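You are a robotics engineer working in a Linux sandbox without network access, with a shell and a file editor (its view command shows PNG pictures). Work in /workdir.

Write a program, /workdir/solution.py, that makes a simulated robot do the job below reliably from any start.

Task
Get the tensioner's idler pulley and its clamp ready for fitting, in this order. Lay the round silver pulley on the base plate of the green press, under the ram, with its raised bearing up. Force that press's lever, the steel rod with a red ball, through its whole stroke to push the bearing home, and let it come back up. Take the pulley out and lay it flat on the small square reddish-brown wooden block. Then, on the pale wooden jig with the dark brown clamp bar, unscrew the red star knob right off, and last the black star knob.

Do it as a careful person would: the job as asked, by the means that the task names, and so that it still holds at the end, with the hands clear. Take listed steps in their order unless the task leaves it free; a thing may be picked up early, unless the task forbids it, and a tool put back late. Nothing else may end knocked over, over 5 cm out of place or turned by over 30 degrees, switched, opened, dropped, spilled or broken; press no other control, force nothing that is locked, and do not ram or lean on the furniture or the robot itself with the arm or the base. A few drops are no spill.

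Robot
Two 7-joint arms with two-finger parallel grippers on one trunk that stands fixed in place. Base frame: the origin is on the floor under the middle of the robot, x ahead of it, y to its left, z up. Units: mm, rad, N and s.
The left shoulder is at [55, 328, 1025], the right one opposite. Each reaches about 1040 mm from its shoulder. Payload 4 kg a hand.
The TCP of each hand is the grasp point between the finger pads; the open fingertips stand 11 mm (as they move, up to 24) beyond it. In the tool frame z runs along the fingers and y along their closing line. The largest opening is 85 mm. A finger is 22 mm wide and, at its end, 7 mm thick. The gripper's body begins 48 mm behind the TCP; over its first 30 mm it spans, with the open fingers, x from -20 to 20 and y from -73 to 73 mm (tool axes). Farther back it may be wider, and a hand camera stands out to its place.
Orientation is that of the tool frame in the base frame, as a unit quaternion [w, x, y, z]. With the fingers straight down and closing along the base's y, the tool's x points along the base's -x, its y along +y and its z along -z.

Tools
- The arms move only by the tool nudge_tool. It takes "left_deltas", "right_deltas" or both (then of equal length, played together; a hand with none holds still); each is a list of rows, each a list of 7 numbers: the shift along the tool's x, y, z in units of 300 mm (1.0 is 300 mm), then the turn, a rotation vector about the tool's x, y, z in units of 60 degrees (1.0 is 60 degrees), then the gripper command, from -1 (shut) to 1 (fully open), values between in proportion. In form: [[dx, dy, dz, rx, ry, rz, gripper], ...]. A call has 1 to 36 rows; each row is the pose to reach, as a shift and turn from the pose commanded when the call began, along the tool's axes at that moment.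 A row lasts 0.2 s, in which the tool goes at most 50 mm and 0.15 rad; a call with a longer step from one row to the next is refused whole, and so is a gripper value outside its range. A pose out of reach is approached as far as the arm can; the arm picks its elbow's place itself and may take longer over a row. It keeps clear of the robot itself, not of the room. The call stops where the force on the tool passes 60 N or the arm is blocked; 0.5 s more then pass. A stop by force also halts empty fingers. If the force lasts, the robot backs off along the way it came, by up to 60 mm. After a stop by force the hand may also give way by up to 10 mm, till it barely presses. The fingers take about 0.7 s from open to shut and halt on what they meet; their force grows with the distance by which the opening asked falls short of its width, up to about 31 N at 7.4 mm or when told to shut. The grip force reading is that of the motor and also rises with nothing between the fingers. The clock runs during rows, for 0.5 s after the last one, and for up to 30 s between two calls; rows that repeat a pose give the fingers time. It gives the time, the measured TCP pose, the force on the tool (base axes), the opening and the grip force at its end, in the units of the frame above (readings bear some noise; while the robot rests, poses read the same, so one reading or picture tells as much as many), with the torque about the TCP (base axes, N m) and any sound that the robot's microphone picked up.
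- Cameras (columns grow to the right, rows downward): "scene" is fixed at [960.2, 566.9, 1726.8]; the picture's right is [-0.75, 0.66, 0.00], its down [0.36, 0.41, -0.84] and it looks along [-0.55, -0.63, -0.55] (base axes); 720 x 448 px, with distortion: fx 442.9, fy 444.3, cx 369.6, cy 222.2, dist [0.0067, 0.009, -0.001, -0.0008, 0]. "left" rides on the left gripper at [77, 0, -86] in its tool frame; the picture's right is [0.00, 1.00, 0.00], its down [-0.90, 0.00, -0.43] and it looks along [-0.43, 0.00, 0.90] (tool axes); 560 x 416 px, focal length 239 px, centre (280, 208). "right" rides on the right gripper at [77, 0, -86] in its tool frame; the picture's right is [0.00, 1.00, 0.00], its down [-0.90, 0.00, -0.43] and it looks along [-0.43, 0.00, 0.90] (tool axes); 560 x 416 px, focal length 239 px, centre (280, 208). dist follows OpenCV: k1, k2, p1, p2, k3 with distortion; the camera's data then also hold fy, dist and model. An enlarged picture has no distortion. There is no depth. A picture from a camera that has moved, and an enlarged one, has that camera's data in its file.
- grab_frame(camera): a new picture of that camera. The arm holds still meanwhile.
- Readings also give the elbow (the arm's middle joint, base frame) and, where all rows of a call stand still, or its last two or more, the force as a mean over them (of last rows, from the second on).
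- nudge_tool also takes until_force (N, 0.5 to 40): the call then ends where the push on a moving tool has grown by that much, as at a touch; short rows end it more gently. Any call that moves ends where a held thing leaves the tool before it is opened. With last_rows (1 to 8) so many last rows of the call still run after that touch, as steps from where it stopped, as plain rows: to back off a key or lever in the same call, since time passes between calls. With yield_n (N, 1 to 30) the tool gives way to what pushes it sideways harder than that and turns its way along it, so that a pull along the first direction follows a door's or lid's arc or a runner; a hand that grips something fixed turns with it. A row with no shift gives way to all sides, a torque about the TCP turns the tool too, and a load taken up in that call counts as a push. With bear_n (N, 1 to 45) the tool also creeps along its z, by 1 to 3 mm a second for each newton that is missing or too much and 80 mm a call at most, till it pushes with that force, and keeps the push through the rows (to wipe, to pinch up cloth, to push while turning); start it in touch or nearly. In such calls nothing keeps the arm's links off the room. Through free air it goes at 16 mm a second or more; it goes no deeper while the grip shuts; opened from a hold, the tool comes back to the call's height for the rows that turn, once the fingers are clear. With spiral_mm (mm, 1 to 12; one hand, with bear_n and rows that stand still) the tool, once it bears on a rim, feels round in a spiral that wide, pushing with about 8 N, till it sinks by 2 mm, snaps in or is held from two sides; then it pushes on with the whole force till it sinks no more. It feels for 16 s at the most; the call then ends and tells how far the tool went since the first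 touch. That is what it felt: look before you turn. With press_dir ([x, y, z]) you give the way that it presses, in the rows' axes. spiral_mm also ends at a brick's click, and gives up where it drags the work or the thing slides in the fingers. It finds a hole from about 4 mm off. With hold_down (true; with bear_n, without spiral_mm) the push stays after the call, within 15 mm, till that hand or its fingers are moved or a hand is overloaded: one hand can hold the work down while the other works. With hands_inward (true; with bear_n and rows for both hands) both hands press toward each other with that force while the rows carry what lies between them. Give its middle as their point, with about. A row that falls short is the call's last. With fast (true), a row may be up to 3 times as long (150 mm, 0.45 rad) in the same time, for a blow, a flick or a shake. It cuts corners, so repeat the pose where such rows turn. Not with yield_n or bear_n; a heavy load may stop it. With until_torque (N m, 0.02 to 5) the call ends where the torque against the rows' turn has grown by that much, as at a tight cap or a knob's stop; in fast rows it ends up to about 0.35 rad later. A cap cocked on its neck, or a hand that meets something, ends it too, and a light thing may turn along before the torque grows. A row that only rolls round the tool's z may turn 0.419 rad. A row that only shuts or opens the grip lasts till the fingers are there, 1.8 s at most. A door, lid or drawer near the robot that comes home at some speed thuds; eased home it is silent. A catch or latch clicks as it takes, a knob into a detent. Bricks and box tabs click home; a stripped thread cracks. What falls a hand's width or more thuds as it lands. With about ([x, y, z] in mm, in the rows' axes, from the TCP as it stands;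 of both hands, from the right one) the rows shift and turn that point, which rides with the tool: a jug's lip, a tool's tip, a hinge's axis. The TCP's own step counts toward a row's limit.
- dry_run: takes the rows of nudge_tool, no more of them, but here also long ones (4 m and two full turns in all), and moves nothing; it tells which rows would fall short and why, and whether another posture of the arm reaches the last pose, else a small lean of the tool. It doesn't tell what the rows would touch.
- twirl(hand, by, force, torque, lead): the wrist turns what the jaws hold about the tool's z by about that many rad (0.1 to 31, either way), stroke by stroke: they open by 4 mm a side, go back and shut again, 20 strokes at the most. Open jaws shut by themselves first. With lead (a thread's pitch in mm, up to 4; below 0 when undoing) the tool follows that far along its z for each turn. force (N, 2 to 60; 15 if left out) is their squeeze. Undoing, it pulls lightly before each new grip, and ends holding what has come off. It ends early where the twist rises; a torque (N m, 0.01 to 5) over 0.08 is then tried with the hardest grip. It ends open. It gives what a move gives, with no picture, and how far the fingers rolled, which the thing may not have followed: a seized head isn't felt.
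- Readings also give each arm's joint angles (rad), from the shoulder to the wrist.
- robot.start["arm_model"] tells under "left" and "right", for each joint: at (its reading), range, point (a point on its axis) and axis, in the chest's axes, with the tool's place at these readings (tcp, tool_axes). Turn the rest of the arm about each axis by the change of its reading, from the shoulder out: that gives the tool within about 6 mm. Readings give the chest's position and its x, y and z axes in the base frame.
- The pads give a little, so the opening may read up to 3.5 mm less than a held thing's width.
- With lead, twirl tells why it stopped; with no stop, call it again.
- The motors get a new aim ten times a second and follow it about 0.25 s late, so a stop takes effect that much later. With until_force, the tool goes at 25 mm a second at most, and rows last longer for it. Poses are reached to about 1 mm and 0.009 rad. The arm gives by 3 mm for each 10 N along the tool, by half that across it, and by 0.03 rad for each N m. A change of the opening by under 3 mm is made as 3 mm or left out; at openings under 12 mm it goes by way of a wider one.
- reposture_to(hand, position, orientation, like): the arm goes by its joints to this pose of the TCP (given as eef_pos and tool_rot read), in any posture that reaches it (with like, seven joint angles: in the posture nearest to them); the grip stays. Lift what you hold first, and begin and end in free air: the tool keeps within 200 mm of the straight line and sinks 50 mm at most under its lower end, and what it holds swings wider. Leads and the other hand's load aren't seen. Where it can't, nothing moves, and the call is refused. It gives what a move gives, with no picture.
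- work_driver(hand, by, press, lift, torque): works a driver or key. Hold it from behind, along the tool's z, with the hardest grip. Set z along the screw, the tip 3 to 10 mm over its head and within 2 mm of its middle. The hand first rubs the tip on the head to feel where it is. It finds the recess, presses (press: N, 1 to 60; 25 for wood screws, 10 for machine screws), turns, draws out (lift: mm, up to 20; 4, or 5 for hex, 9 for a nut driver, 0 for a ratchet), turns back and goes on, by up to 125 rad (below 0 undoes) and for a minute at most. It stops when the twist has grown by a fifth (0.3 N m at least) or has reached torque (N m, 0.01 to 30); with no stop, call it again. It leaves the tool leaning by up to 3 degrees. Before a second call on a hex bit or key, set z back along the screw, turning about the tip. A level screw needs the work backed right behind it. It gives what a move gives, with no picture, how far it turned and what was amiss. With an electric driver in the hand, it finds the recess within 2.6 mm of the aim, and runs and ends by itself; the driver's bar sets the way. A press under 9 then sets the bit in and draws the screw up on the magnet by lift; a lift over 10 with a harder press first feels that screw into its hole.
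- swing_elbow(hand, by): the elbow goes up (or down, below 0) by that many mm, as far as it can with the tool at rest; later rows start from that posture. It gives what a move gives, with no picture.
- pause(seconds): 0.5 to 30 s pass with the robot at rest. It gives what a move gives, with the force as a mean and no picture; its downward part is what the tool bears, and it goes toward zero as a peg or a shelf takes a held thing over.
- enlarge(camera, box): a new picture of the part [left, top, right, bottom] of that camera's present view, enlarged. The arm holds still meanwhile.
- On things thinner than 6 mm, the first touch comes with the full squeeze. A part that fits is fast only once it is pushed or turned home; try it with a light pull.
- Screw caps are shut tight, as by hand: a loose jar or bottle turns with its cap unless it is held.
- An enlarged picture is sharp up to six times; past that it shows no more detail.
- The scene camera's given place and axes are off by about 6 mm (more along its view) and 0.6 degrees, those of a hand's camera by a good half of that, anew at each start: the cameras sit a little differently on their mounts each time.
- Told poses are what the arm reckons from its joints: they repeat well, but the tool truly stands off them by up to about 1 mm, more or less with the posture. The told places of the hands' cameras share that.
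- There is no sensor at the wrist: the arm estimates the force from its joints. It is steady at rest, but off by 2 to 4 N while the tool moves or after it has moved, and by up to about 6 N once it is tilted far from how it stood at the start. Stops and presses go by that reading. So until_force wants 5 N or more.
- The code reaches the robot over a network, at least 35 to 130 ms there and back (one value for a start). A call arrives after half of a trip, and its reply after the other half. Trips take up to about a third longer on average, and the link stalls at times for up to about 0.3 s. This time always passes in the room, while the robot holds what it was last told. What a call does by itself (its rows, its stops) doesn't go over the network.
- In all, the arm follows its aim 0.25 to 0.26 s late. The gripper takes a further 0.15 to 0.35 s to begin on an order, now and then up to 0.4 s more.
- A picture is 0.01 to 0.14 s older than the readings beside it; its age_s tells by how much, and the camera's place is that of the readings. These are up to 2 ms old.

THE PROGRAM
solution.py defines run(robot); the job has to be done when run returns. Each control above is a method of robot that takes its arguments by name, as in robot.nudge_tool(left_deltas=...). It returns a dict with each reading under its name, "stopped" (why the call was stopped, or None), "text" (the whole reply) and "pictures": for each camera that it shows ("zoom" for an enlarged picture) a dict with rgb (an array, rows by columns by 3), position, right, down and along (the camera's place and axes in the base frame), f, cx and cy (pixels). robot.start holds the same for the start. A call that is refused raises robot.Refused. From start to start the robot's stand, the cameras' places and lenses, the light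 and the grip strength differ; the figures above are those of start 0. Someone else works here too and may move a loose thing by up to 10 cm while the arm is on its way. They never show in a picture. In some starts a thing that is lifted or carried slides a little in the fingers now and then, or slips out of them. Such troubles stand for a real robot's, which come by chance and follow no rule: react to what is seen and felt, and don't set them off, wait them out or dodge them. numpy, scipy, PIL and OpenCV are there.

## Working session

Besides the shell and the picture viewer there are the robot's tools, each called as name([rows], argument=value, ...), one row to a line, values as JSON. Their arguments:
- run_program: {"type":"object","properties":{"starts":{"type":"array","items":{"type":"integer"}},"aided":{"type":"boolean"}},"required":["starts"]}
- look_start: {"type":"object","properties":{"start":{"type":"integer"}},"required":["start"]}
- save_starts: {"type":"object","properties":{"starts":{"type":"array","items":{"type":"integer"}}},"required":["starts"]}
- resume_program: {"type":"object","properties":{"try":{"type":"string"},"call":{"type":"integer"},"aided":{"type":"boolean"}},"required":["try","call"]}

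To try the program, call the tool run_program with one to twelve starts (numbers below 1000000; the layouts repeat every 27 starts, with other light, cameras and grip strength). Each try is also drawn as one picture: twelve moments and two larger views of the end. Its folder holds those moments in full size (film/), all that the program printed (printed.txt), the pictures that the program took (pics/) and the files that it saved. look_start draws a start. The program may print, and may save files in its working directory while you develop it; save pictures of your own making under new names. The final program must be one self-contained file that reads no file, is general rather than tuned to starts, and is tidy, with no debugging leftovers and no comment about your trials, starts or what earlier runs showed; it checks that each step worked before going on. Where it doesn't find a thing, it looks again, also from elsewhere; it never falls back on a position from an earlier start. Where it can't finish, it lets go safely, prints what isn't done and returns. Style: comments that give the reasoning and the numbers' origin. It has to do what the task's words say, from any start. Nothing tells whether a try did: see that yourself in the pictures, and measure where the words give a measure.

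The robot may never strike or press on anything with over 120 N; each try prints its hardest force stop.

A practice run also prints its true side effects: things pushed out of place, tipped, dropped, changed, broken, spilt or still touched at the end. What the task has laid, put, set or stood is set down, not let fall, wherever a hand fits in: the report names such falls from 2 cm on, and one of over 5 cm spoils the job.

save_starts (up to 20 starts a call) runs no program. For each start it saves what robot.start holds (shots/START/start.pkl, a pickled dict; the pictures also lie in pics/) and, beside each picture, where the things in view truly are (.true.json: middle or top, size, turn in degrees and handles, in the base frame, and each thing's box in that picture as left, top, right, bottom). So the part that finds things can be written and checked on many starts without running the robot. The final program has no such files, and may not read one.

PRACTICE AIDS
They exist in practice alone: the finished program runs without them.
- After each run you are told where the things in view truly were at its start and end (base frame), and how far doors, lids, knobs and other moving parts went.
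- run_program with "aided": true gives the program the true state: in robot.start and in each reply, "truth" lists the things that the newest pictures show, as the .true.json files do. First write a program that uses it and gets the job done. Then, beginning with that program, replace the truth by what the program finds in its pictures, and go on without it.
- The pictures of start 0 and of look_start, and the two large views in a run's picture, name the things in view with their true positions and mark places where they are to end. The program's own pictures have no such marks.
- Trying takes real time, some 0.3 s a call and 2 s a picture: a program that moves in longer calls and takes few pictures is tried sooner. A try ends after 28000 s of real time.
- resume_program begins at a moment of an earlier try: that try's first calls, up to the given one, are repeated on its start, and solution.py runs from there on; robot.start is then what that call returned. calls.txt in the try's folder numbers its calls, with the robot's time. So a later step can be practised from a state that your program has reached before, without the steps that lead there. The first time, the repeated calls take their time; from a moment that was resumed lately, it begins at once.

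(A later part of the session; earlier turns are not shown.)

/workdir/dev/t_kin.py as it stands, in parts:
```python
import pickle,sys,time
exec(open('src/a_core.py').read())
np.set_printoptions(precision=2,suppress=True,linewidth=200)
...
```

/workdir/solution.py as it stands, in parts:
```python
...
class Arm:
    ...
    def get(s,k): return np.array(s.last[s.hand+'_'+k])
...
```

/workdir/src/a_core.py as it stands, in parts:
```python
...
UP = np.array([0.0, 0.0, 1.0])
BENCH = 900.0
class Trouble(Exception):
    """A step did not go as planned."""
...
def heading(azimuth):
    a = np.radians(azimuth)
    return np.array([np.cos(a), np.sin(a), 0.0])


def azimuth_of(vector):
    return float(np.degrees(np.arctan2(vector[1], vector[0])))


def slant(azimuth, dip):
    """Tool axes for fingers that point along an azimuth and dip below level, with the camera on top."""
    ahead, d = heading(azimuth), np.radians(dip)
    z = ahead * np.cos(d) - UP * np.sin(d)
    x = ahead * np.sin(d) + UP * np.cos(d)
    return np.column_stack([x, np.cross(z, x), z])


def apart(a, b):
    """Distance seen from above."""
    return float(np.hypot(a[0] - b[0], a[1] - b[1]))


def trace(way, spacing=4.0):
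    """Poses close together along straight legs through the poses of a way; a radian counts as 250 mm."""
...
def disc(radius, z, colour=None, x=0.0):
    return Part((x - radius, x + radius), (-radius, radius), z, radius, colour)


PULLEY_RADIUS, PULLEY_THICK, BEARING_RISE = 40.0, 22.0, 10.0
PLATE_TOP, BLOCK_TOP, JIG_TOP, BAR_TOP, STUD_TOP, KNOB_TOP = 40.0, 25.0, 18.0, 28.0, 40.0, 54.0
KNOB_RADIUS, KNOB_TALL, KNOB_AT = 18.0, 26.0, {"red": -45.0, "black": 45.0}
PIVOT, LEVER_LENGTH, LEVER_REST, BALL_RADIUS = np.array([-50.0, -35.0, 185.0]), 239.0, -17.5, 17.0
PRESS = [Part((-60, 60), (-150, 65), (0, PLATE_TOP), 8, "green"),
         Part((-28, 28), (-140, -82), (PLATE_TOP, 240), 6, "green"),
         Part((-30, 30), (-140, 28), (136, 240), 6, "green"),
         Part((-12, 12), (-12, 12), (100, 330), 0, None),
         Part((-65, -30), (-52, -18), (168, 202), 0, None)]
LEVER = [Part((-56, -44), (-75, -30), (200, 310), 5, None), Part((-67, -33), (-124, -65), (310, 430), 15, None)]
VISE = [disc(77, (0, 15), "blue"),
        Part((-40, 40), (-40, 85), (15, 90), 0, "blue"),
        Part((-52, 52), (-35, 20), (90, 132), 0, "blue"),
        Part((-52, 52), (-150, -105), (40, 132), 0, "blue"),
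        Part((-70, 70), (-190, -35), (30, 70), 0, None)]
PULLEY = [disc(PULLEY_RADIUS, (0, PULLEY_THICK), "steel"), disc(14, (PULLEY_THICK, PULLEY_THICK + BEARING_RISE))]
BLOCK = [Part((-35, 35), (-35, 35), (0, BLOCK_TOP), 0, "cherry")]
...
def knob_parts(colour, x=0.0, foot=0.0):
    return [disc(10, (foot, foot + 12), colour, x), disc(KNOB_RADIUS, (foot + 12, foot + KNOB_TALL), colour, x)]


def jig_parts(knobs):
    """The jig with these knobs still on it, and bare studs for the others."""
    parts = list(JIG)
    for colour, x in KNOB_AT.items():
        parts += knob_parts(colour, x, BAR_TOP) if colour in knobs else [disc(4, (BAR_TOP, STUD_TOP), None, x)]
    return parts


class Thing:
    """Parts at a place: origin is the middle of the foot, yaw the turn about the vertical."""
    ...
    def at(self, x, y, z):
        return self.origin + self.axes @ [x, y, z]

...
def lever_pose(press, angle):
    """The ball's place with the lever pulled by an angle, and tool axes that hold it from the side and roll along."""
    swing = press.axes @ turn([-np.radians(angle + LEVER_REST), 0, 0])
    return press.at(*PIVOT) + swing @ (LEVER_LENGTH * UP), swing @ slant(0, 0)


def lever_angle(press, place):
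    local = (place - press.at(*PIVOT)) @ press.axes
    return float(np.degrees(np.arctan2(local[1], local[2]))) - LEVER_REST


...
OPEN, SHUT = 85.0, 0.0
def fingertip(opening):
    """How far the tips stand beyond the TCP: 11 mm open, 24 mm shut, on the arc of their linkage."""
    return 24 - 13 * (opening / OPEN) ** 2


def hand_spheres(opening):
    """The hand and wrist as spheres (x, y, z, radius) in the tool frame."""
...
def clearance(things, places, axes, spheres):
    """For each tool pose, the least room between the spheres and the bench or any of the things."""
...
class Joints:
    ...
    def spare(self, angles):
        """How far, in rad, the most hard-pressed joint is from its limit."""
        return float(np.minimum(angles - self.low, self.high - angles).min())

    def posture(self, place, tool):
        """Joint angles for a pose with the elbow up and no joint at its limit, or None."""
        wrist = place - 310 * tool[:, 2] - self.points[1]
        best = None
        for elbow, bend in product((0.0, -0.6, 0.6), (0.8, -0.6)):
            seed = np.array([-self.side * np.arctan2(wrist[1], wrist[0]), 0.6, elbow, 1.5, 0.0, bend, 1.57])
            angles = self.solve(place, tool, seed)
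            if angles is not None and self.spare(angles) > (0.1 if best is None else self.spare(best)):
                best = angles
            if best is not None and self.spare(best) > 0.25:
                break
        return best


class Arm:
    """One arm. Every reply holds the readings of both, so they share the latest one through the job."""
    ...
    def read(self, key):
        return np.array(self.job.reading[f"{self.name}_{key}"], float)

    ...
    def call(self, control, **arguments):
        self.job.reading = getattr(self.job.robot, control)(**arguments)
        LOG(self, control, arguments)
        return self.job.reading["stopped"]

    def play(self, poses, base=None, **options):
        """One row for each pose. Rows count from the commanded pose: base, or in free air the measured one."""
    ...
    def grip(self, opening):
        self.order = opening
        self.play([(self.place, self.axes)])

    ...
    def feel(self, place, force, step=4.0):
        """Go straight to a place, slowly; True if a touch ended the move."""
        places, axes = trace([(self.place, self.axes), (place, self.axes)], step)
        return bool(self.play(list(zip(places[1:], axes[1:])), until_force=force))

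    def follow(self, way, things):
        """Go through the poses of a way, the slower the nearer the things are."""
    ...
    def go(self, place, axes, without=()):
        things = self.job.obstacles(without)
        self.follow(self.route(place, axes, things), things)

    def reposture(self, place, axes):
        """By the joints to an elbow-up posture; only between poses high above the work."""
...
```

```bash
cd /workdir; python - <<'E'
s=open('src/a_core.py').read()
s=s.replace("swing @ slant(0, 0)","swing @ slant(0, -15)")
s=s.replace("""        for elbow, bend in product((0.0, -0.6, 0.6), (0.8, -0.6)):
            seed = np.array([-self.side * np.arctan2(wrist[1], wrist[0]), 0.6, elbow, 1.5, 0.0, bend, 1.57])
""","""        for elbow, bend, roll in product((0.0, -0.6), (0.8, -0.6), (0.8, -0.8)):
            seed = np.array([-self.side * np.arctan2(wrist[1], wrist[0]), 0.6, elbow, 1.5, 0.0, bend, roll])
""")
open('src/a_core.py','w').write(s)
E
cat > src/c_job.py <<'E'


# ---------------------------------------------------------------- the job

def pulley_grasp(foot, azimuth, dip):
    """The pose that takes a pulley by its rim, the pads' lowest corners 2 mm over what it lies on."""
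    d = np.radians(dip)
    return foot + UP * (2 + fingertip(2 * PULLEY_RADIUS) * np.sin(d) + 11 * np.cos(d)), slant(azimuth, dip)


def carried(parts, foot, place, axes):
    """A round thing that stands at foot, as spheres in the frame of the tool that holds it."""
    spheres = []
    for part in parts:
        radius = min(part.corner, (part.z[1] - part.z[0]) / 2)
        for azimuth in range(0, 360, 30):
            centre = foot + heading(azimuth) * (part.corner - radius) + UP * np.mean(part.z)
            spheres.append([*((centre - place) @ axes), radius])
    return np.array(spheres)


def around(value, reach, step):
    """value, then values ever farther to both sides of it."""
    return [value + k * step for k in sorted(range(-reach // step, reach // step + 1), key=abs)]


class Job:
    def __init__(self, robot):
        self.robot, self.reading = robot, robot.start
        self.left, self.right = Arm(self, "left", 1), Arm(self, "right", -1)
        self.eyes = Eyes(robot)
        self.things = {}
        self.knobs_on = ["red", "black"]

    def obstacles(self, without=()):
        return [thing for name, thing in self.things.items() if name not in without]

    @property
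    def press(self):
        return self.things["press"]

    @property
    def inward(self):
        """The azimuth that leads in under the ram from the press's open side."""
        return self.press.yaw - 90

    def park(self, arm):
        """High on the arm's own side, out of the other's way, with the camera on the work."""
        arm.go(np.array([480.0, 430.0 * arm.side, BENCH + 260]), slant(-60 * arm.side, 60))

    # ---- looking

    def survey(self):
        views = [self.eyes.view(name, self.robot.start["pictures"][name]) for name in ("scene", "left", "right")]
        press = self.eyes.press(views[:1], None)
        if press is None:
            raise Trouble("the green press is not to be seen")
        self.things["press"] = press
        self.left.reposture(press.at(-210, 360, 220), slant(self.inward, 45))
        view = self.eyes.look(self.left)
        self.things["press"] = self.eyes.press([view], press)
        self.things["lever"] = Thing(LEVER, self.press.origin, self.press.yaw)
        self.things["vise"] = self.eyes.vise([view, views[0], views[2]], None)
        for name in ("pulley", "block", "jig"):
            self.things[name] = self.eyes.find(name, view, None, self)
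        self.left.go(self.press.at(0, 170, 110), slant(self.inward + 10, 30))
        self.things["press"] = self.eyes.press([self.eyes.look(self.left)], self.press)

    def see(self, arm, name):
        """Look for a loose thing from where the hand is, and note its place if it is there."""
        thing = self.eyes.find(name, self.eyes.look(arm), self.things.get(name), self)
        if thing is not None:
            self.things[name] = thing
        return thing

    def seek(self, arm, name):
        thing = self.see(arm, name)
        if thing is None:
            raise Trouble(f"the {name} is not to be seen")
        return thing

    # ---- the pulley

    def rim_pose(self, foot, dip, without):
        """A pose for the left hand round a pulley at foot, with room to come and go, or None."""
        things, best = self.obstacles(without), None
        for azimuth in around(self.inward + 10, 90, 10):
            place, axes = pulley_grasp(foot, azimuth, dip)
            places, turns = trace([(place, axes), *self.rim_exit(place, axes)], 10.0)
            spheres = hand_spheres(OPEN)
            body = spheres[spheres[:, 2] < -15]
            room = min(clearance(things, places, turns, body).min(),
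                       clearance(things, places + 10 * UP, turns, spheres).min(),
                       clearance(things, places, turns, spheres).min() + 6)
            if room > 4:
                angles = [self.left.joints.posture(p, axes) for p in places[[0, -1]]]
                if all(q is not None for q in angles):
                    score = min(room, 8) + 20 * min(0.5, *map(self.left.joints.spare, angles))
                    if best is None or score > best[0] + 1:
                        best = score, place, axes
                    if score > 17:
                        break
        return best and best[1:]

    @staticmethod
    def rim_exit(place, axes):
        """From a grasp, back till the fingers are past the rim's widest part, then up to where it is seen well."""
        back = -heading(azimuth_of(axes[:, 2] + axes[:, 0] * 0.1))
        return [(place + back * 25 + UP * 6, axes), (place + back * 70 + UP * 22, axes)]

    def plan_hop(self, pulley, goals):
        """The first of the goals that the pulley can be taken to in one grasp: (grasp, goal, release)."""
        for goal in goals:
            for dip in (20, 30, 40, 55, 70, 85):
                grasp = self.rim_pose(pulley.origin, dip, ["pulley"])
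                release = grasp and self.rim_pose(goal, dip, ["pulley"])
                if release:
                    return grasp, goal, release
        raise Trouble("the hand has no room round the pulley")

    def take_pulley(self, goals):
        """Grip the pulley and lift it; the goal and release pose that this grip allows."""
        arm = self.left
        for _ in range(5):
            pulley = self.things["pulley"]
            grasp, goal, release = self.plan_hop(pulley, goals())
            close, hover = self.rim_exit(*grasp)
            if np.linalg.norm(arm.place - grasp[0]) > 20:
                arm.go(*hover)
                seen = self.seek(arm, "pulley")
                if np.linalg.norm(seen.origin - pulley.origin) > 12:
                    continue
                shift = seen.origin - pulley.origin
                grasp, pulley = (grasp[0] + shift, grasp[1]), seen
                arm.follow([(close[0] + shift, grasp[1])], self.obstacles())
                if arm.feel(grasp[0], 10):
                    arm.follow([hover], [])
                    self.seek(arm, "pulley")
                    continue
            else:
                arm.follow([grasp], self.obstacles())
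            seen = self.see(arm, "pulley")
            if seen is not None and np.linalg.norm(seen.origin - pulley.origin) < 6:
                arm.grip(SHUT)
                if abs(arm.gap - 2 * PULLEY_RADIUS) < 5:
                    arm.load = carried(PULLEY, seen.origin, arm.place, arm.axes)
                    del self.things["pulley"]
                    return seen, goal, release
                arm.grip(OPEN)
            arm.follow([close, hover], self.obstacles())
            self.seek(arm, "pulley")
        raise Trouble("the pulley could not be gripped")

    def set_down(self, arm, place):
        """Lower what the hand holds till it touches, at a place or a little under it; False if nothing is there."""
        last = np.inf
        for _ in range(4):
            if not arm.feel(place - 8 * UP, 6, 3.0):
                return False
            if arm.place[2] < place[2] + 2 or arm.place[2] > last - 1:
                return True
            last = arm.place[2]
        return True

    def hop(self, goals, target=None):
        """Move the pulley once, and look where it lies afterwards."""
        arm = self.left
        pulley, goal, (place, axes) = self.take_pulley(goals)
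        dip = np.degrees(np.arcsin(-axes[2, 2]))
        arm.follow([(arm.place + 10 * UP, arm.axes)], [])
        for _ in range(4):
            if target is None:
                break
            back = -heading(azimuth_of(axes[:, 2]))
            arm.go(place + 120 * back + 22 * UP, axes)
            moved = self.seek(arm, target).at(0, 0, BLOCK_TOP) - goal
            goal = goal + moved
            if np.linalg.norm(moved) < 15:
                place = place + moved
                break
            place, axes = self.rim_pose(goal, dip, [])
        arm.go(place + 10 * UP, axes)
        if target:
            self.see(arm, target)
        self.eyes.find("pulley", self.eyes.look(arm), Thing(PULLEY, goal + 10 * UP), self)
        if not self.set_down(arm, place):
            raise Trouble("nothing under the pulley")
        arm.grip(OPEN)
        arm.load = None
        self.things["pulley"] = Thing(PULLEY, goal)
        arm.follow(self.rim_exit(arm.place, axes), self.obstacles())
        self.seek(arm, "pulley")

    def lay_under_ram(self):
        anvil, front = self.press.at(0, 0, PLATE_TOP), self.press.at(0, 44, PLATE_TOP)
        for _ in range(8):
            if np.linalg.norm(self.things["pulley"].origin - anvil) < 3:
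                return
            self.hop(lambda: [anvil, front])
        raise Trouble("the pulley does not come to lie under the ram")

    def lay_on_block(self):
        def top():
            return self.things["block"].at(0, 0, BLOCK_TOP)

        for _ in range(6):
            self.hop(lambda: [top()], "block")
            self.see(self.left, "block")
            if np.linalg.norm(self.things["pulley"].origin - top()) < 8:
                return
        raise Trouble("the pulley does not come to lie on the block")

    # ---- the lever

    def swing(self, start, end, step):
        angles = np.linspace(start, end, int(np.ceil(abs(end - start) / step)) + 1)[1:]
        poses = [lever_pose(self.press, angle) for angle in (*angles, end)]
        return self.right.play(poses, lever_pose(self.press, start))

    def work_lever(self):
        arm = self.right
        self.park(self.left)
        ball, axes = lever_pose(self.press, 0)
        arm.reposture(ball - 130 * axes[:, 2] - 40 * axes[:, 1], axes)
        arm.follow([(ball - 90 * axes[:, 2], axes)], self.obstacles())
        self.eyes.lever(self.eyes.look(arm), self.press)
        arm.follow([(ball, axes)], self.obstacles())
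        arm.grip(SHUT)
        if abs(arm.gap - 2 * BALL_RADIUS) > 5:
            raise Trouble("the lever's ball is not in the hand")
        self.see(self.left, "pulley")
        sent = 75.0
        stopped = self.swing(0, sent, 3)
        reached = lever_angle(self.press, arm.place)
        while not stopped and sent < 120:
            step = 7 if sent < 105 else 2
            stopped = self.swing(sent, sent + step, 1.5)
            sent += step
            before, reached = reached, lever_angle(self.press, arm.place)
            if reached - before < 0.3 * step and sent - reached > 5:
                break
        print("lever", sent, reached)
        self.swing(reached if stopped else sent, 1, 3)
        arm.grip(OPEN)
        arm.follow([(ball - 45 * axes[:, 2], axes)], [self.things["lever"]])
        arm.play([(ball - k * axes[:, 2] - (k - 45) * axes[:, 1] / 2, axes) for k in range(55, 130, 10)])
        self.eyes.lever(self.eyes.look(arm), self.press)

    # ---- the knobs

    def hold_pose(self, arm, jig, end):
        """Shut fingertips on a corner of the jig's base at one end: (contact pose, None if there is no room)."""
        spheres, things, best = hand_spheres(SHUT), self.obstacles(), None
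        knob = jig.at(-end * 45, 0, 0)
        turner = Thing([disc(65, (60, 110)), disc(100, (110, 450))], knob)
        outward = jig.yaw + (180 if end > 0 else 0)
        for corner, azimuth, dip in product((-1, 1), around(outward, 70, 10), (35, 45)):
            axes = slant(azimuth, dip)
            place = jig.at(70 * end, 27 * corner, JIG_TOP) - axes @ [-11, 0, fingertip(SHUT)]
            room = clearance([*things, turner], [place + UP * h for h in (25, 50)], [axes] * 2, spheres).min()
            room = min(room, clearance([*things, turner], place, axes, spheres[spheres[:, 2] < -20])[0])
            if room > 8 and (best is None or min(room, 20) + 28 > best[0]):
                angles = arm.joints.posture(place, axes)
                if angles is not None:
                    score = min(room, 20) + 40 * min(arm.joints.spare(angles), 0.7)
                    if best is None or score > best[0]:
                        best = score, place, axes
        if best is None:
            raise Trouble("no room to hold the jig")
        return best[1:]

    def hold_jig(self, arm, end):
        for _ in range(4):
            jig = self.things["jig"]
            place, axes = self.hold_pose(arm, jig, end)
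            arm.order = SHUT
            arm.go(place + 50 * UP, axes)
            seen = self.seek(arm, "jig")
            shift = seen.at(70 * end, 0, 0) - jig.at(70 * end, 0, 0)
            if np.linalg.norm(shift) > 12 or abs((seen.yaw - jig.yaw + 180) % 360 - 180) > 10:
                continue
            place = place + shift
            arm.follow([(place + 12 * UP, axes)], self.obstacles())
            if self.set_down(arm, place) and abs(arm.place[2] - place[2]) < 6:
                arm.play([(arm.place, arm.axes)] * 6, bear_n=20, hold_down=True, press_dir=(-UP @ axes).tolist())
                return
            arm.follow([(place + 50 * UP, axes)], [])
        raise Trouble("the jig could not be held")

    def unscrew(self, colour):
        jig = self.things["jig"]
        end = -np.sign(KNOB_AT[colour])
        knob = jig.at(KNOB_AT[colour], 0, KNOB_TOP)
        turner, holder = (self.left, self.right) if knob[1] > jig.origin[1] else (self.right, self.left)
        outward = azimuth_of(knob - turner.joints.points[1])
        waiting = np.array([450.0, knob[1] + 260 * turner.side, BENCH + 240])
        turner.reposture(waiting, slant(outward, 75))
        self.hold_jig(holder, end)
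        axes = slant(outward, 90)
        turner.order = 56.0
        for _ in range(3):
            turner.go(knob + 45 * UP, axes)
            seen = self.seek(turner, "jig").at(KNOB_AT[colour], 0, KNOB_TOP)
            knob, moved = seen, apart(seen, knob)
            if moved < 10:
                break
        turner.follow([(knob + 26 * UP, axes)], self.obstacles())
        if turner.feel(knob + UP, 10):
            raise Trouble("fingers met the knob")
        self.see(turner, "jig")
        for _ in range(16):
            stopped = turner.call("twirl", hand=turner.name, by=-5.0, force=40, lead=-1.25)
            if stopped and "come off" in stopped:
                break
            self.see(turner, "jig")
            turner.play([(knob + 2 * UP, slant(azimuth_of(turner.axes[:, 0]), 90))] * 2)
        else:
            raise Trouble(f"the {colour} knob does not come off")
        turner.order = SHUT
        self.knobs_on.remove(colour)
        jig = self.things["jig"] = Thing(jig_parts(self.knobs_on), self.things["jig"].origin, self.things["jig"].yaw)
        self.see(turner, "jig")
        turner.follow([(turner.place + 12 * UP, turner.axes)], [])
        holder.follow([(holder.place + 40 * UP, holder.axes)], [])
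        self.park(holder)
        self.eyes.find("knob", self.eyes.look(turner), None, self)
        spot = jig.at(KNOB_AT[colour], -80, 0)
        axes = turner.axes
        turner.follow([(np.array([spot[0], spot[1], turner.place[2]]), axes), (spot + 45 * UP, axes)], self.obstacles())
        self.set_down(turner, spot + 22 * UP)
        turner.grip(56.0)
        self.things[colour] = Thing(knob_parts(colour), spot)
        turner.follow([(turner.place + 70 * UP, axes)], self.obstacles())
        self.eyes.find("knob", self.eyes.look(turner), None, self)


def run(robot):
    job = Job(robot)
    try:
        job.survey()
        job.lay_under_ram()
        job.work_lever()
        job.lay_on_block()
        job.unscrew("red")
        job.unscrew("black")
        job.park(job.left)
    except (Trouble, robot.Refused) as trouble:
        print("not done:", trouble)
    job.eyes.look(job.left)
E
cat > dev/b_truth.py <<'E'

import pickle, time
np.set_printoptions(precision=1, suppress=True, linewidth=200)
LOGF = open('log.txt', 'w')
def LOG(arm, control, a):
    r = arm.job.reading
    n = len(a.get(arm.name + '_deltas', []))
    extra = {k: v for k, v in a.items() if k in ('until_force', 'bear_n')}
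    txt = [l for l in r['text'].split('\n') if not l.startswith(('right_', 'left_', 'chest', 'time', 'stops so'))]
    print('%.1f' % r['time_s'], arm.name[0], control[:5], n, extra or '', arm.place, 'F', arm.read('wrist_force'), 'gap', arm.gap, 'q', arm.read('joint angles'), txt or '', file=LOGF, flush=True)
class Eyes:
    def __init__(s, robot): s.robot = robot; s.n = 0; s.T = {}; s.note(robot.start['truth']); s.jig0 = None
    def note(s, truth):
        for t in truth:
            if t['name'] != 'star knob':
                old = s.T.get(t['name'])
                if old and t['name'] in ('idler pulley', 'cherry foot block', 'clamping jig') and (old['centre'] != t['centre'] or old['yaw'] != t['yaw']):
                    print('   TRUE', t['name'], t['centre'], t['yaw'], t['tilt'], file=LOGF)
                s.T[t['name']] = t
    def view(s, name, pic): return dict(pic=pic, cam=name, truth=s.robot.start['truth'], gap=85.3)
    def look(s, arm):
        r = s.robot.grab_frame(camera=arm.name); s.note(r['truth'])
        return dict(pic=r['pictures'][arm.name], cam=arm.name, truth=r['truth'], place=arm.place, axes=arm.axes, gap=arm.gap, held=arm.load is not None)
    def dump(s, view, what, near, knobs=None):
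        s.n += 1
        pickle.dump(dict(view, what=what, near=near and (near.origin, near.yaw), all=dict(s.T), knobs=knobs), open('v%03d_%s.pkl' % (s.n, what), 'wb'))
        print('   look', s.n, what, [(t['centre'], t['tilt']) for t in view['truth'] if t['name'] == 'star knob'] if what in ('jig', 'knob') else '', file=LOGF)
    def press(s, views, near):
        s.dump(views[0], 'press', near)
        return Thing(PRESS, np.array(s.T['arbor press anvil']['top']) - 40 * UP)
    def vise(s, views, near): return Thing(VISE, np.array(s.T['arbor press anvil']['top']) + [-340, -68, -40])
    def lever(s, view, press): s.dump(view, 'lever', press); return 0
    def find(s, name, view, near, job):
        s.dump(view, name, near, list(job.knobs_on))
        if name == 'knob': return None
        t = s.T[{'pulley': 'idler pulley', 'block': 'cherry foot block', 'jig': 'clamping jig'}[name]]
        parts = {'pulley': PULLEY, 'block': BLOCK, 'jig': jig_parts(job.knobs_on)}[name]
        return Thing(parts, [*t['centre'][:2], t['foot_top_z'][0]], t['yaw'])
E
cat src/a_core.py dev/b_truth.py src/c_job.py > solution.py; python -c "import solution"; python dev/t_kin.py | grep -E "^A|ball|end|red|black|None"
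```

```text
A [730. -60. 900.]
  ball-150       right [-1.3  -0.44 -1.75  2.27 -0.77 -0.95 -0.16] 0.26 clr 118 0.01
  ball-100       right [ 0.39  0.21 -0.38  2.18 -0.8  -1.34  0.29] 0.35 clr 71 0.00
  ball           right [ 0.02  0.37 -0.66  1.91 -0.66 -1.21  0.43] 0.62 clr -1 0.00
  end            right [ 1.58  1.47  1.6   1.67  0.28 -0.35 -0.03] 0.73 clr 58 0.00
  red            right [ 1.    0.7   0.23  1.15 -0.15  1.31  0.1 ] 0.73 clr 9 0.00
  red+           right [ 0.97  0.68  0.23  0.7  -0.15  1.77  0.06] 0.27 clr 133 0.00
  black          left [ 0.52  0.27  0.24  1.86 -0.07  1.02  0.07] 0.67 clr 8 0.00
  black+         left [ 0.52  0.16  0.23  1.5  -0.04  1.49  0.03] 0.55 clr 133 0.00
A [ 680. -160.  900.]
  ball-150       right None None clr 118 0.04
  ball-100       right [-0.98  0.21 -1.61  2.41 -0.62 -1.35  0.29] 0.12 clr 71 0.01
  ball           right [-0.71  0.34 -1.26  2.15 -0.5  -1.21  0.39] 0.38 clr -1 0.00
  end            right [ 1.64  1.41  1.59  2.05  0.15 -0.67  0.18] 0.48 clr 58 0.00
  red            right [ 0.99  0.45  0.23  1.59 -0.11  1.12  0.09] 0.93 clr 9 0.00
  red+           right [ 0.99  0.36  0.24  1.23 -0.08  1.56  0.06] 0.48 clr 133 0.00
  black          left [ 0.81  0.28  0.24  1.85 -0.08  1.02  0.07] 0.68 clr 8 0.00
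  black+         left [ 0.81  0.16  0.23  1.49 -0.04  1.49  0.03] 0.55 clr 133 0.00
A [730. -10. 900.]
  ball-150       right [ 1.33  0.24  0.45  2.2  -1.01 -1.32  0.23] 0.33 clr 118 0.00
  ball-100       right [ 0.95  0.26  0.15  2.09 -0.91 -1.28  0.28] 0.44 clr 71 0.00
  ball           right [ 0.39  0.37 -0.33  1.84 -0.77 -1.19  0.41] 0.69 clr -1 0.00
  end            right [ 1.58  1.47  1.59  1.51  0.42 -0.2  -0.17] 0.73 clr 58 0.00
  red            right [ 1.04  0.8   0.23  0.95 -0.17  1.41  0.09] 0.63 clr 10 0.00
  red+           right None None clr 133 0.01
  black          left [ 0.39  0.24  0.24  1.9  -0.07  1.01  0.07] 0.63 clr 8 0.00
  black+         left [ 0.4   0.13  0.23  1.54 -0.03  1.48  0.03] 0.56 clr 133 0.00
A [780. -60. 900.]
  front          left None None clr 5 0.04
  ball-150       right [ 0.42  0.25 -0.35  2.19 -0.8  -1.37  0.26] 0.34 clr 118 0.00
  ball-100       right [ 0.16  0.32 -0.57  2.06 -0.71 -1.32  0.34] 0.47 clr 71 0.00
  ball           right [-0.02  0.48 -0.68  1.78 -0.6  -1.17  0.48] 0.75 clr -1 0.00
  end            right [ 1.46  1.45  1.56  1.54  0.22 -0.33  0.05] 0.75 clr 58 0.00
  red            right [ 0.92  0.78  0.23  0.99 -0.16  1.39  0.09] 0.65 clr 9 0.00
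  red+           right [ 0.81  0.82 -0.09  0.42  0.07  1.9  -0.03] 0.14 clr 133 0.01
  black          left [ 0.46  0.37  0.24  1.71 -0.1   1.07  0.09] 0.82 clr 8 0.00
  black+         left [ 0.46  0.27  0.24  1.35 -0.06  1.52  0.06] 0.52 clr 133 0.00
```

run_program(starts=[1,2,24,5], aided=true)

```text
start 1: the program ran to its end; ended at 85 s after 65 calls; force stops 0; side effects: none; picture: runs/012_start1/film.png
truly, at the start (base frame, mm): idler pulley middle [520.0, -175.0, 911.0], turned 0.0 degrees; arbor press anvil top [680.0, -160.0, 940.0], turned 180.0 degrees; arbor press lever middle [630.0, -229.0, 1191.0], turned to -0.0 degrees (shut 0.0, open 115.0); cherry foot block middle [540.0, -40.0, 912.0], turned 0.0 degrees; clamping jig middle [370.0, 60.0, 920.0], turned 90.0 degrees; vise jaw middle [340.0, -311.0, 963.0], slid to 0.0 (shut 0.0, open 68.0); vise handle middle [340.0, -406.0, 950.0], turned to 0.0 degrees (shut 0.0, open 4080.0); mill file middle [400.0, 340.0, 911.0], turned 0.0 degrees; steel flat bar middle [300.0, 260.0, 904.0], turned 0.0 degrees; star knob middle [370.0, 106.0, 941.0], turned 90.0 degrees; pulley bearing middle [520.0, -175.0, 926.0], slid to 0.0 (shut 0.0, open 10.0); jig clamp bar middle [370.0, 60.0, 923.0], turned 90.0 degrees; arbor press ram middle [680.0, -160.0, 1117.0], slid to -0.0 (shut 0.0, open 40.0); star knob middle [370.0, 16.0, 941.0], turned 90.0 degrees
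truly, at the end (base frame, mm): idler pulley middle [680.0, -115.0, 951.0], turned -13.0 degrees; arbor press anvil top [680.0, -160.0, 940.0], turned 180.0 degrees; arbor press lever middle [630.0, -229.0, 1191.0], turned to -0.0 degrees (shut 0.0, open 115.0); cherry foot block middle [540.0, -40.0, 912.0], turned 0.0 degrees; clamping jig middle [370.0, 60.0, 920.0], turned 90.0 degrees; pulley bearing middle [680.0, -115.0, 966.0], slid to 0.0 (shut 0.0, open 10.0); vise jaw middle [340.0, -311.0, 963.0], slid to 0.0 (shut 0.0, open 68.0); arbor press ram middle [680.0, -160.0, 1117.0], slid to -0.0 (shut 0.0, open 40.0); vise handle middle [340.0, -406.0, 950.0], turned to 0.0 degrees (shut 0.0, open 4080.0); island bench top left drawer middle [597.0, -122.0, 784.0], slid to 0.0 (shut 0.0, open 370.0); star knob middle [370.0, 16.0, 941.0], turned 90.0 degrees; copper rivet middle [960.0, 40.0, 912.0], slid to 0.0 (shut 0.0, open 5.0); hinge plate middle [960.0, 40.0, 902.0], turned 0.0 degrees; rivet press ram middle [940.0, -160.0, 1095.0], slid to -0.0 (shut 0.0, open 32.0); jig clamp bar middle [370.0, 60.0, 923.0], turned 90.0 degrees; island bench middle left drawer middle [597.0, -125.0, 675.0], slid to 0.0 (shut 0.0, open 370.0)
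truly, parts that move: arbor press lever turns from 0 (shut) to 115 (open) degrees: -0 at the start, -0 to -0 on the way, -0 at the end; vise jaw slides from 0 (shut) to 68 (open) mm: 0 at the start, 0 to 0 on the way, 0 at the end; vise handle turns from 0 (shut) to 4080 (open) degrees: 0 at the start, 0 to 0 on the way, 0 at the end; pulley bearing slides from 0 (shut) to 10 (open) mm: 0 at the start, 0 to 0 on the way, 0 at the end; arbor press ram slides from 0 (shut) to 40 (open) mm: -0 at the start, -0 to -0 on the way, -0 at the end; island bench top left drawer slides from 0 (shut) to 370 (open) mm: 0 at the start, 0 to 0 on the way, 0 at the end; copper rivet slides from 0 (shut) to 5 (open) mm: 0 at the start, 0 to 0 on the way, 0 at the end; brass leaf turns from 0 (shut) to 360 (open) degrees: 0 at the start, 0 to 0 on the way, 0 at the end
not done: the pulley could not be gripped

start 2: the program ran to its end; ended at 31 s after 15 calls; force stops 0; side effects: none; picture: runs/012_start2/film.png
truly, at the start (base frame, mm): idler pulley middle [570.0, -25.0, 911.0], turned 0.0 degrees; arbor press anvil top [730.0, -10.0, 940.0], turned 180.0 degrees; arbor press lever middle [680.0, -79.0, 1191.0], turned to -0.0 degrees (shut 0.0, open 115.0); cherry foot block middle [590.0, 110.0, 912.0], turned 0.0 degrees; clamping jig middle [420.0, 210.0, 920.0], turned 90.0 degrees; vise handle middle [390.0, -256.0, 950.0], turned to 0.0 degrees (shut 0.0, open 4080.0); star knob middle [420.0, 256.0, 941.0], turned 90.0 degrees; steel flat bar middle [350.0, 410.0, 904.0], turned 0.0 degrees; vise jaw middle [390.0, -161.0, 963.0], slid to 0.0 (shut 0.0, open 68.0); jig clamp bar middle [420.0, 210.0, 923.0], turned 90.0 degrees; star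 knob middle [420.0, 166.0, 941.0], turned 90.0 degrees; mill file middle [450.0, 490.0, 911.0], turned 0.0 degrees; pulley bearing middle [570.0, -25.0, 926.0], slid to 0.0 (shut 0.0, open 10.0)
truly, at the end (base frame, mm): idler pulley middle [570.0, -26.0, 911.0], turned 1.0 degrees; arbor press anvil top [730.0, -10.0, 940.0], turned 180.0 degrees; arbor press lever middle [680.0, -79.0, 1191.0], turned to -0.0 degrees (shut 0.0, open 115.0); cherry foot block middle [590.0, 110.0, 912.0], turned 0.0 degrees; clamping jig middle [420.0, 210.0, 920.0], turned 90.0 degrees; pulley bearing middle [570.0, -26.0, 926.0], slid to 0.0 (shut 0.0, open 10.0); island bench top left drawer middle [647.0, 28.0, 784.0], slid to 0.0 (shut 0.0, open 370.0); vise handle middle [390.0, -256.0, 950.0], turned to 0.0 degrees (shut 0.0, open 4080.0); arbor press ram middle [730.0, -10.0, 1117.0], slid to -0.0 (shut 0.0, open 40.0); vise jaw middle [390.0, -161.0, 963.0], slid to 0.0 (shut 0.0, open 68.0); star knob middle [420.0, 166.0, 941.0], turned 90.0 degrees; jig clamp bar middle [420.0, 210.0, 923.0], turned 90.0 degrees; island bench middle left drawer middle [647.0, 25.0, 675.0], slid to 0.0 (shut 0.0, open 370.0); star knob middle [420.0, 256.0, 941.0], turned 90.0 degrees; rivet press lever middle [940.0, -73.0, 1148.0], turned to -0.0 degrees (shut 0.0, open 92.0); rivet press ram middle [990.0, -10.0, 1095.0], slid to -0.0 (shut 0.0, open 32.0)
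truly, parts that move: arbor press lever turns from 0 (shut) to 115 (open) degrees: -0 at the start, -0 to -0 on the way, -0 at the end; vise handle turns from 0 (shut) to 4080 (open) degrees: 0 at the start, 0 to 0 on the way, 0 at the end; vise jaw slides from 0 (shut) to 68 (open) mm: 0 at the start, 0 to 0 on the way, 0 at the end; pulley bearing slides from 0 (shut) to 10 (open) mm: 0 at the start, 0 to 0 on the way, 0 at the end; arbor press ram slides from 0 (shut) to 40 (open) mm: -0 at the start, -0 to -0 on the way, -0 at the end; island bench top left drawer slides from 0 (shut) to 370 (open) mm: 0 at the start, 0 to 0 on the way, 0 at the end; rivet press ram slides from 0 (shut) to 32 (open) mm: -0 at the start, -0 to -0 on the way, -0 at the end; rivet press lever turns from 0 (shut) to 92 (open) degrees: -0 at the start, -0 to -0 on the way, -0 at the end
not done: the left arm did not get where it was sent (stopped in row 5 (left hand): the held thing left the tool; the commanded pose is now the measured one)

start 24: the program ran to its end; ended at 68 s after 50 calls; force stops 0; side effects: none; picture: runs/012_start24/film.png
truly, at the start (base frame, mm): idler pulley middle [620.0, -75.0, 911.0], turned 0.0 degrees; arbor press anvil top [780.0, -60.0, 940.0], turned 180.0 degrees; arbor press lever middle [730.0, -129.0, 1191.0], turned to -0.0 degrees (shut 0.0, open 115.0); cherry foot block middle [640.0, 60.0, 912.0], turned 0.0 degrees; clamping jig middle [470.0, 160.0, 920.0], turned 90.0 degrees; vise handle middle [440.0, -306.0, 950.0], turned to 0.0 degrees (shut 0.0, open 4080.0); vise jaw middle [440.0, -211.0, 963.0], slid to 0.0 (shut 0.0, open 68.0); steel flat bar middle [400.0, 360.0, 904.0], turned 0.0 degrees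; star knob middle [470.0, 206.0, 941.0], turned 90.0 degrees; mill file middle [500.0, 440.0, 911.0], turned 0.0 degrees; jig clamp bar middle [470.0, 160.0, 923.0], turned 90.0 degrees; star knob middle [470.0, 116.0, 941.0], turned 90.0 degrees; pulley bearing middle [620.0, -75.0, 926.0], slid to 0.0 (shut 0.0, open 10.0)
truly, at the end (base frame, mm): idler pulley middle [620.0, -73.0, 911.0], turned 7.0 degrees; arbor press anvil top [780.0, -60.0, 940.0], turned 180.0 degrees; arbor press lever middle [730.0, -129.0, 1191.0], turned to -0.0 degrees (shut 0.0, open 115.0); cherry foot block middle [640.0, 60.0, 912.0], turned 0.0 degrees; clamping jig middle [470.0, 160.0, 920.0], turned 90.0 degrees; pulley bearing middle [620.0, -73.0, 926.0], slid to 0.0 (shut 0.0, open 10.0); star knob middle [470.0, 116.0, 941.0], turned 90.0 degrees; island bench top left drawer middle [697.0, -22.0, 784.0], slid to 0.0 (shut 0.0, open 370.0); vise handle middle [440.0, -306.0, 950.0], turned to 0.0 degrees (shut 0.0, open 4080.0); jig clamp bar middle [470.0, 160.0, 923.0], turned 90.0 degrees; vise jaw middle [440.0, -211.0, 963.0], slid to 0.0 (shut 0.0, open 68.0); star knob middle [470.0, 206.0, 941.0], turned 90.0 degrees; arbor press ram middle [780.0, -60.0, 1117.0], slid to -0.0 (shut 0.0, open 40.0); island bench middle left drawer middle [697.0, -25.0, 675.0], slid to 0.0 (shut 0.0, open 370.0); island bench bottom left drawer middle [697.0, -30.0, 545.0], slid to 0.0 (shut 0.0, open 370.0)
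truly, parts that move: arbor press lever turns from 0 (shut) to 115 (open) degrees: -0 at the start, -0 to -0 on the way, -0 at the end; vise handle turns from 0 (shut) to 4080 (open) degrees: 0 at the start, 0 to 0 on the way, 0 at the end; vise jaw slides from 0 (shut) to 68 (open) mm: 0 at the start, 0 to 0 on the way, 0 at the end; pulley bearing slides from 0 (shut) to 10 (open) mm: 0 at the start, 0 to 0 on the way, 0 at the end; arbor press ram slides from 0 (shut) to 40 (open) mm: -0 at the start, -0 to -0 on the way, -0 at the end; island bench top left drawer slides from 0 (shut) to 370 (open) mm: 0 at the start, 0 to 0 on the way, 0 at the end; copper rivet slides from 0 (shut) to 5 (open) mm: 0 at the start, 0 to 0 on the way, 0 at the end; brass leaf turns from 0 (shut) to 360 (open) degrees: 0 at the start, 0 to 0 on the way, 0 at the end
not done: the pulley could not be gripped

start 5: the program ran to its end; ended at 59 s after 35 calls; force stops 0; side effects: none; picture: runs/012_start5/film.png
truly, at the start (base frame, mm): idler pulley middle [570.0, -25.0, 911.0], turned 0.0 degrees; arbor press anvil top [730.0, -10.0, 940.0], turned 180.0 degrees; arbor press lever middle [680.0, -79.0, 1191.0], turned to -0.0 degrees (shut 0.0, open 115.0); cherry foot block middle [590.0, 110.0, 912.0], turned 0.0 degrees; clamping jig middle [420.0, 210.0, 920.0], turned 90.0 degrees; vise handle middle [390.0, -256.0, 950.0], turned to 0.0 degrees (shut 0.0, open 4080.0); star knob middle [420.0, 256.0, 941.0], turned 90.0 degrees; steel flat bar middle [350.0, 410.0, 904.0], turned 0.0 degrees; vise jaw middle [390.0, -161.0, 963.0], slid to 0.0 (shut 0.0, open 68.0); jig clamp bar middle [420.0, 210.0, 923.0], turned 90.0 degrees; star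 knob middle [420.0, 166.0, 941.0], turned 90.0 degrees; mill file middle [450.0, 490.0, 911.0], turned 0.0 degrees; pulley bearing middle [570.0, -25.0, 926.0], slid to 0.0 (shut 0.0, open 10.0)
truly, at the end (base frame, mm): idler pulley middle [730.0, -9.0, 951.0], turned -19.0 degrees; arbor press anvil top [730.0, -10.0, 940.0], turned 180.0 degrees; arbor press lever middle [680.0, -79.0, 1191.0], turned to -0.0 degrees (shut 0.0, open 115.0); cherry foot block middle [590.0, 110.0, 912.0], turned 0.0 degrees; clamping jig middle [420.0, 210.0, 920.0], turned 90.0 degrees; vise handle middle [390.0, -256.0, 950.0], turned to 0.0 degrees (shut 0.0, open 4080.0); vise jaw middle [390.0, -161.0, 963.0], slid to 0.0 (shut 0.0, open 68.0); mill file middle [450.0, 490.0, 911.0], turned 0.0 degrees; star knob middle [420.0, 256.0, 941.0], turned 90.0 degrees; steel flat bar middle [350.0, 410.0, 904.0], turned 0.0 degrees; jig clamp bar middle [420.0, 210.0, 923.0], turned 90.0 degrees; star knob middle [420.0, 166.0, 941.0], turned 90.0 degrees
truly, parts that move: arbor press lever turns from 0 (shut) to 115 (open) degrees: -0 at the start, -0 to -0 on the way, -0 at the end; vise handle turns from 0 (shut) to 4080 (open) degrees: 0 at the start, 0 to 0 on the way, 0 at the end; vise jaw slides from 0 (shut) to 68 (open) mm: 0 at the start, 0 to 0 on the way, 0 at the end; pulley bearing slides from 0 (shut) to 10 (open) mm: 0 at the start, 0 to 0 on the way, 0 at the end; arbor press ram slides from 0 (shut) to 40 (open) mm: -0 at the start, -0 to -0 on the way, -0 at the end; island bench top left drawer slides from 0 (shut) to 370 (open) mm: 0 at the start, 0 to 0 on the way, 0 at the end; rivet press ram slides from 0 (shut) to 32 (open) mm: -0 at the start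, -0 to -0 on the way, -0 at the end; rivet press lever turns from 0 (shut) to 92 (open) degrees: -0 at the start, -0 to -0 on the way, -0 at the end
not done: it found no way there; nothing moved
```

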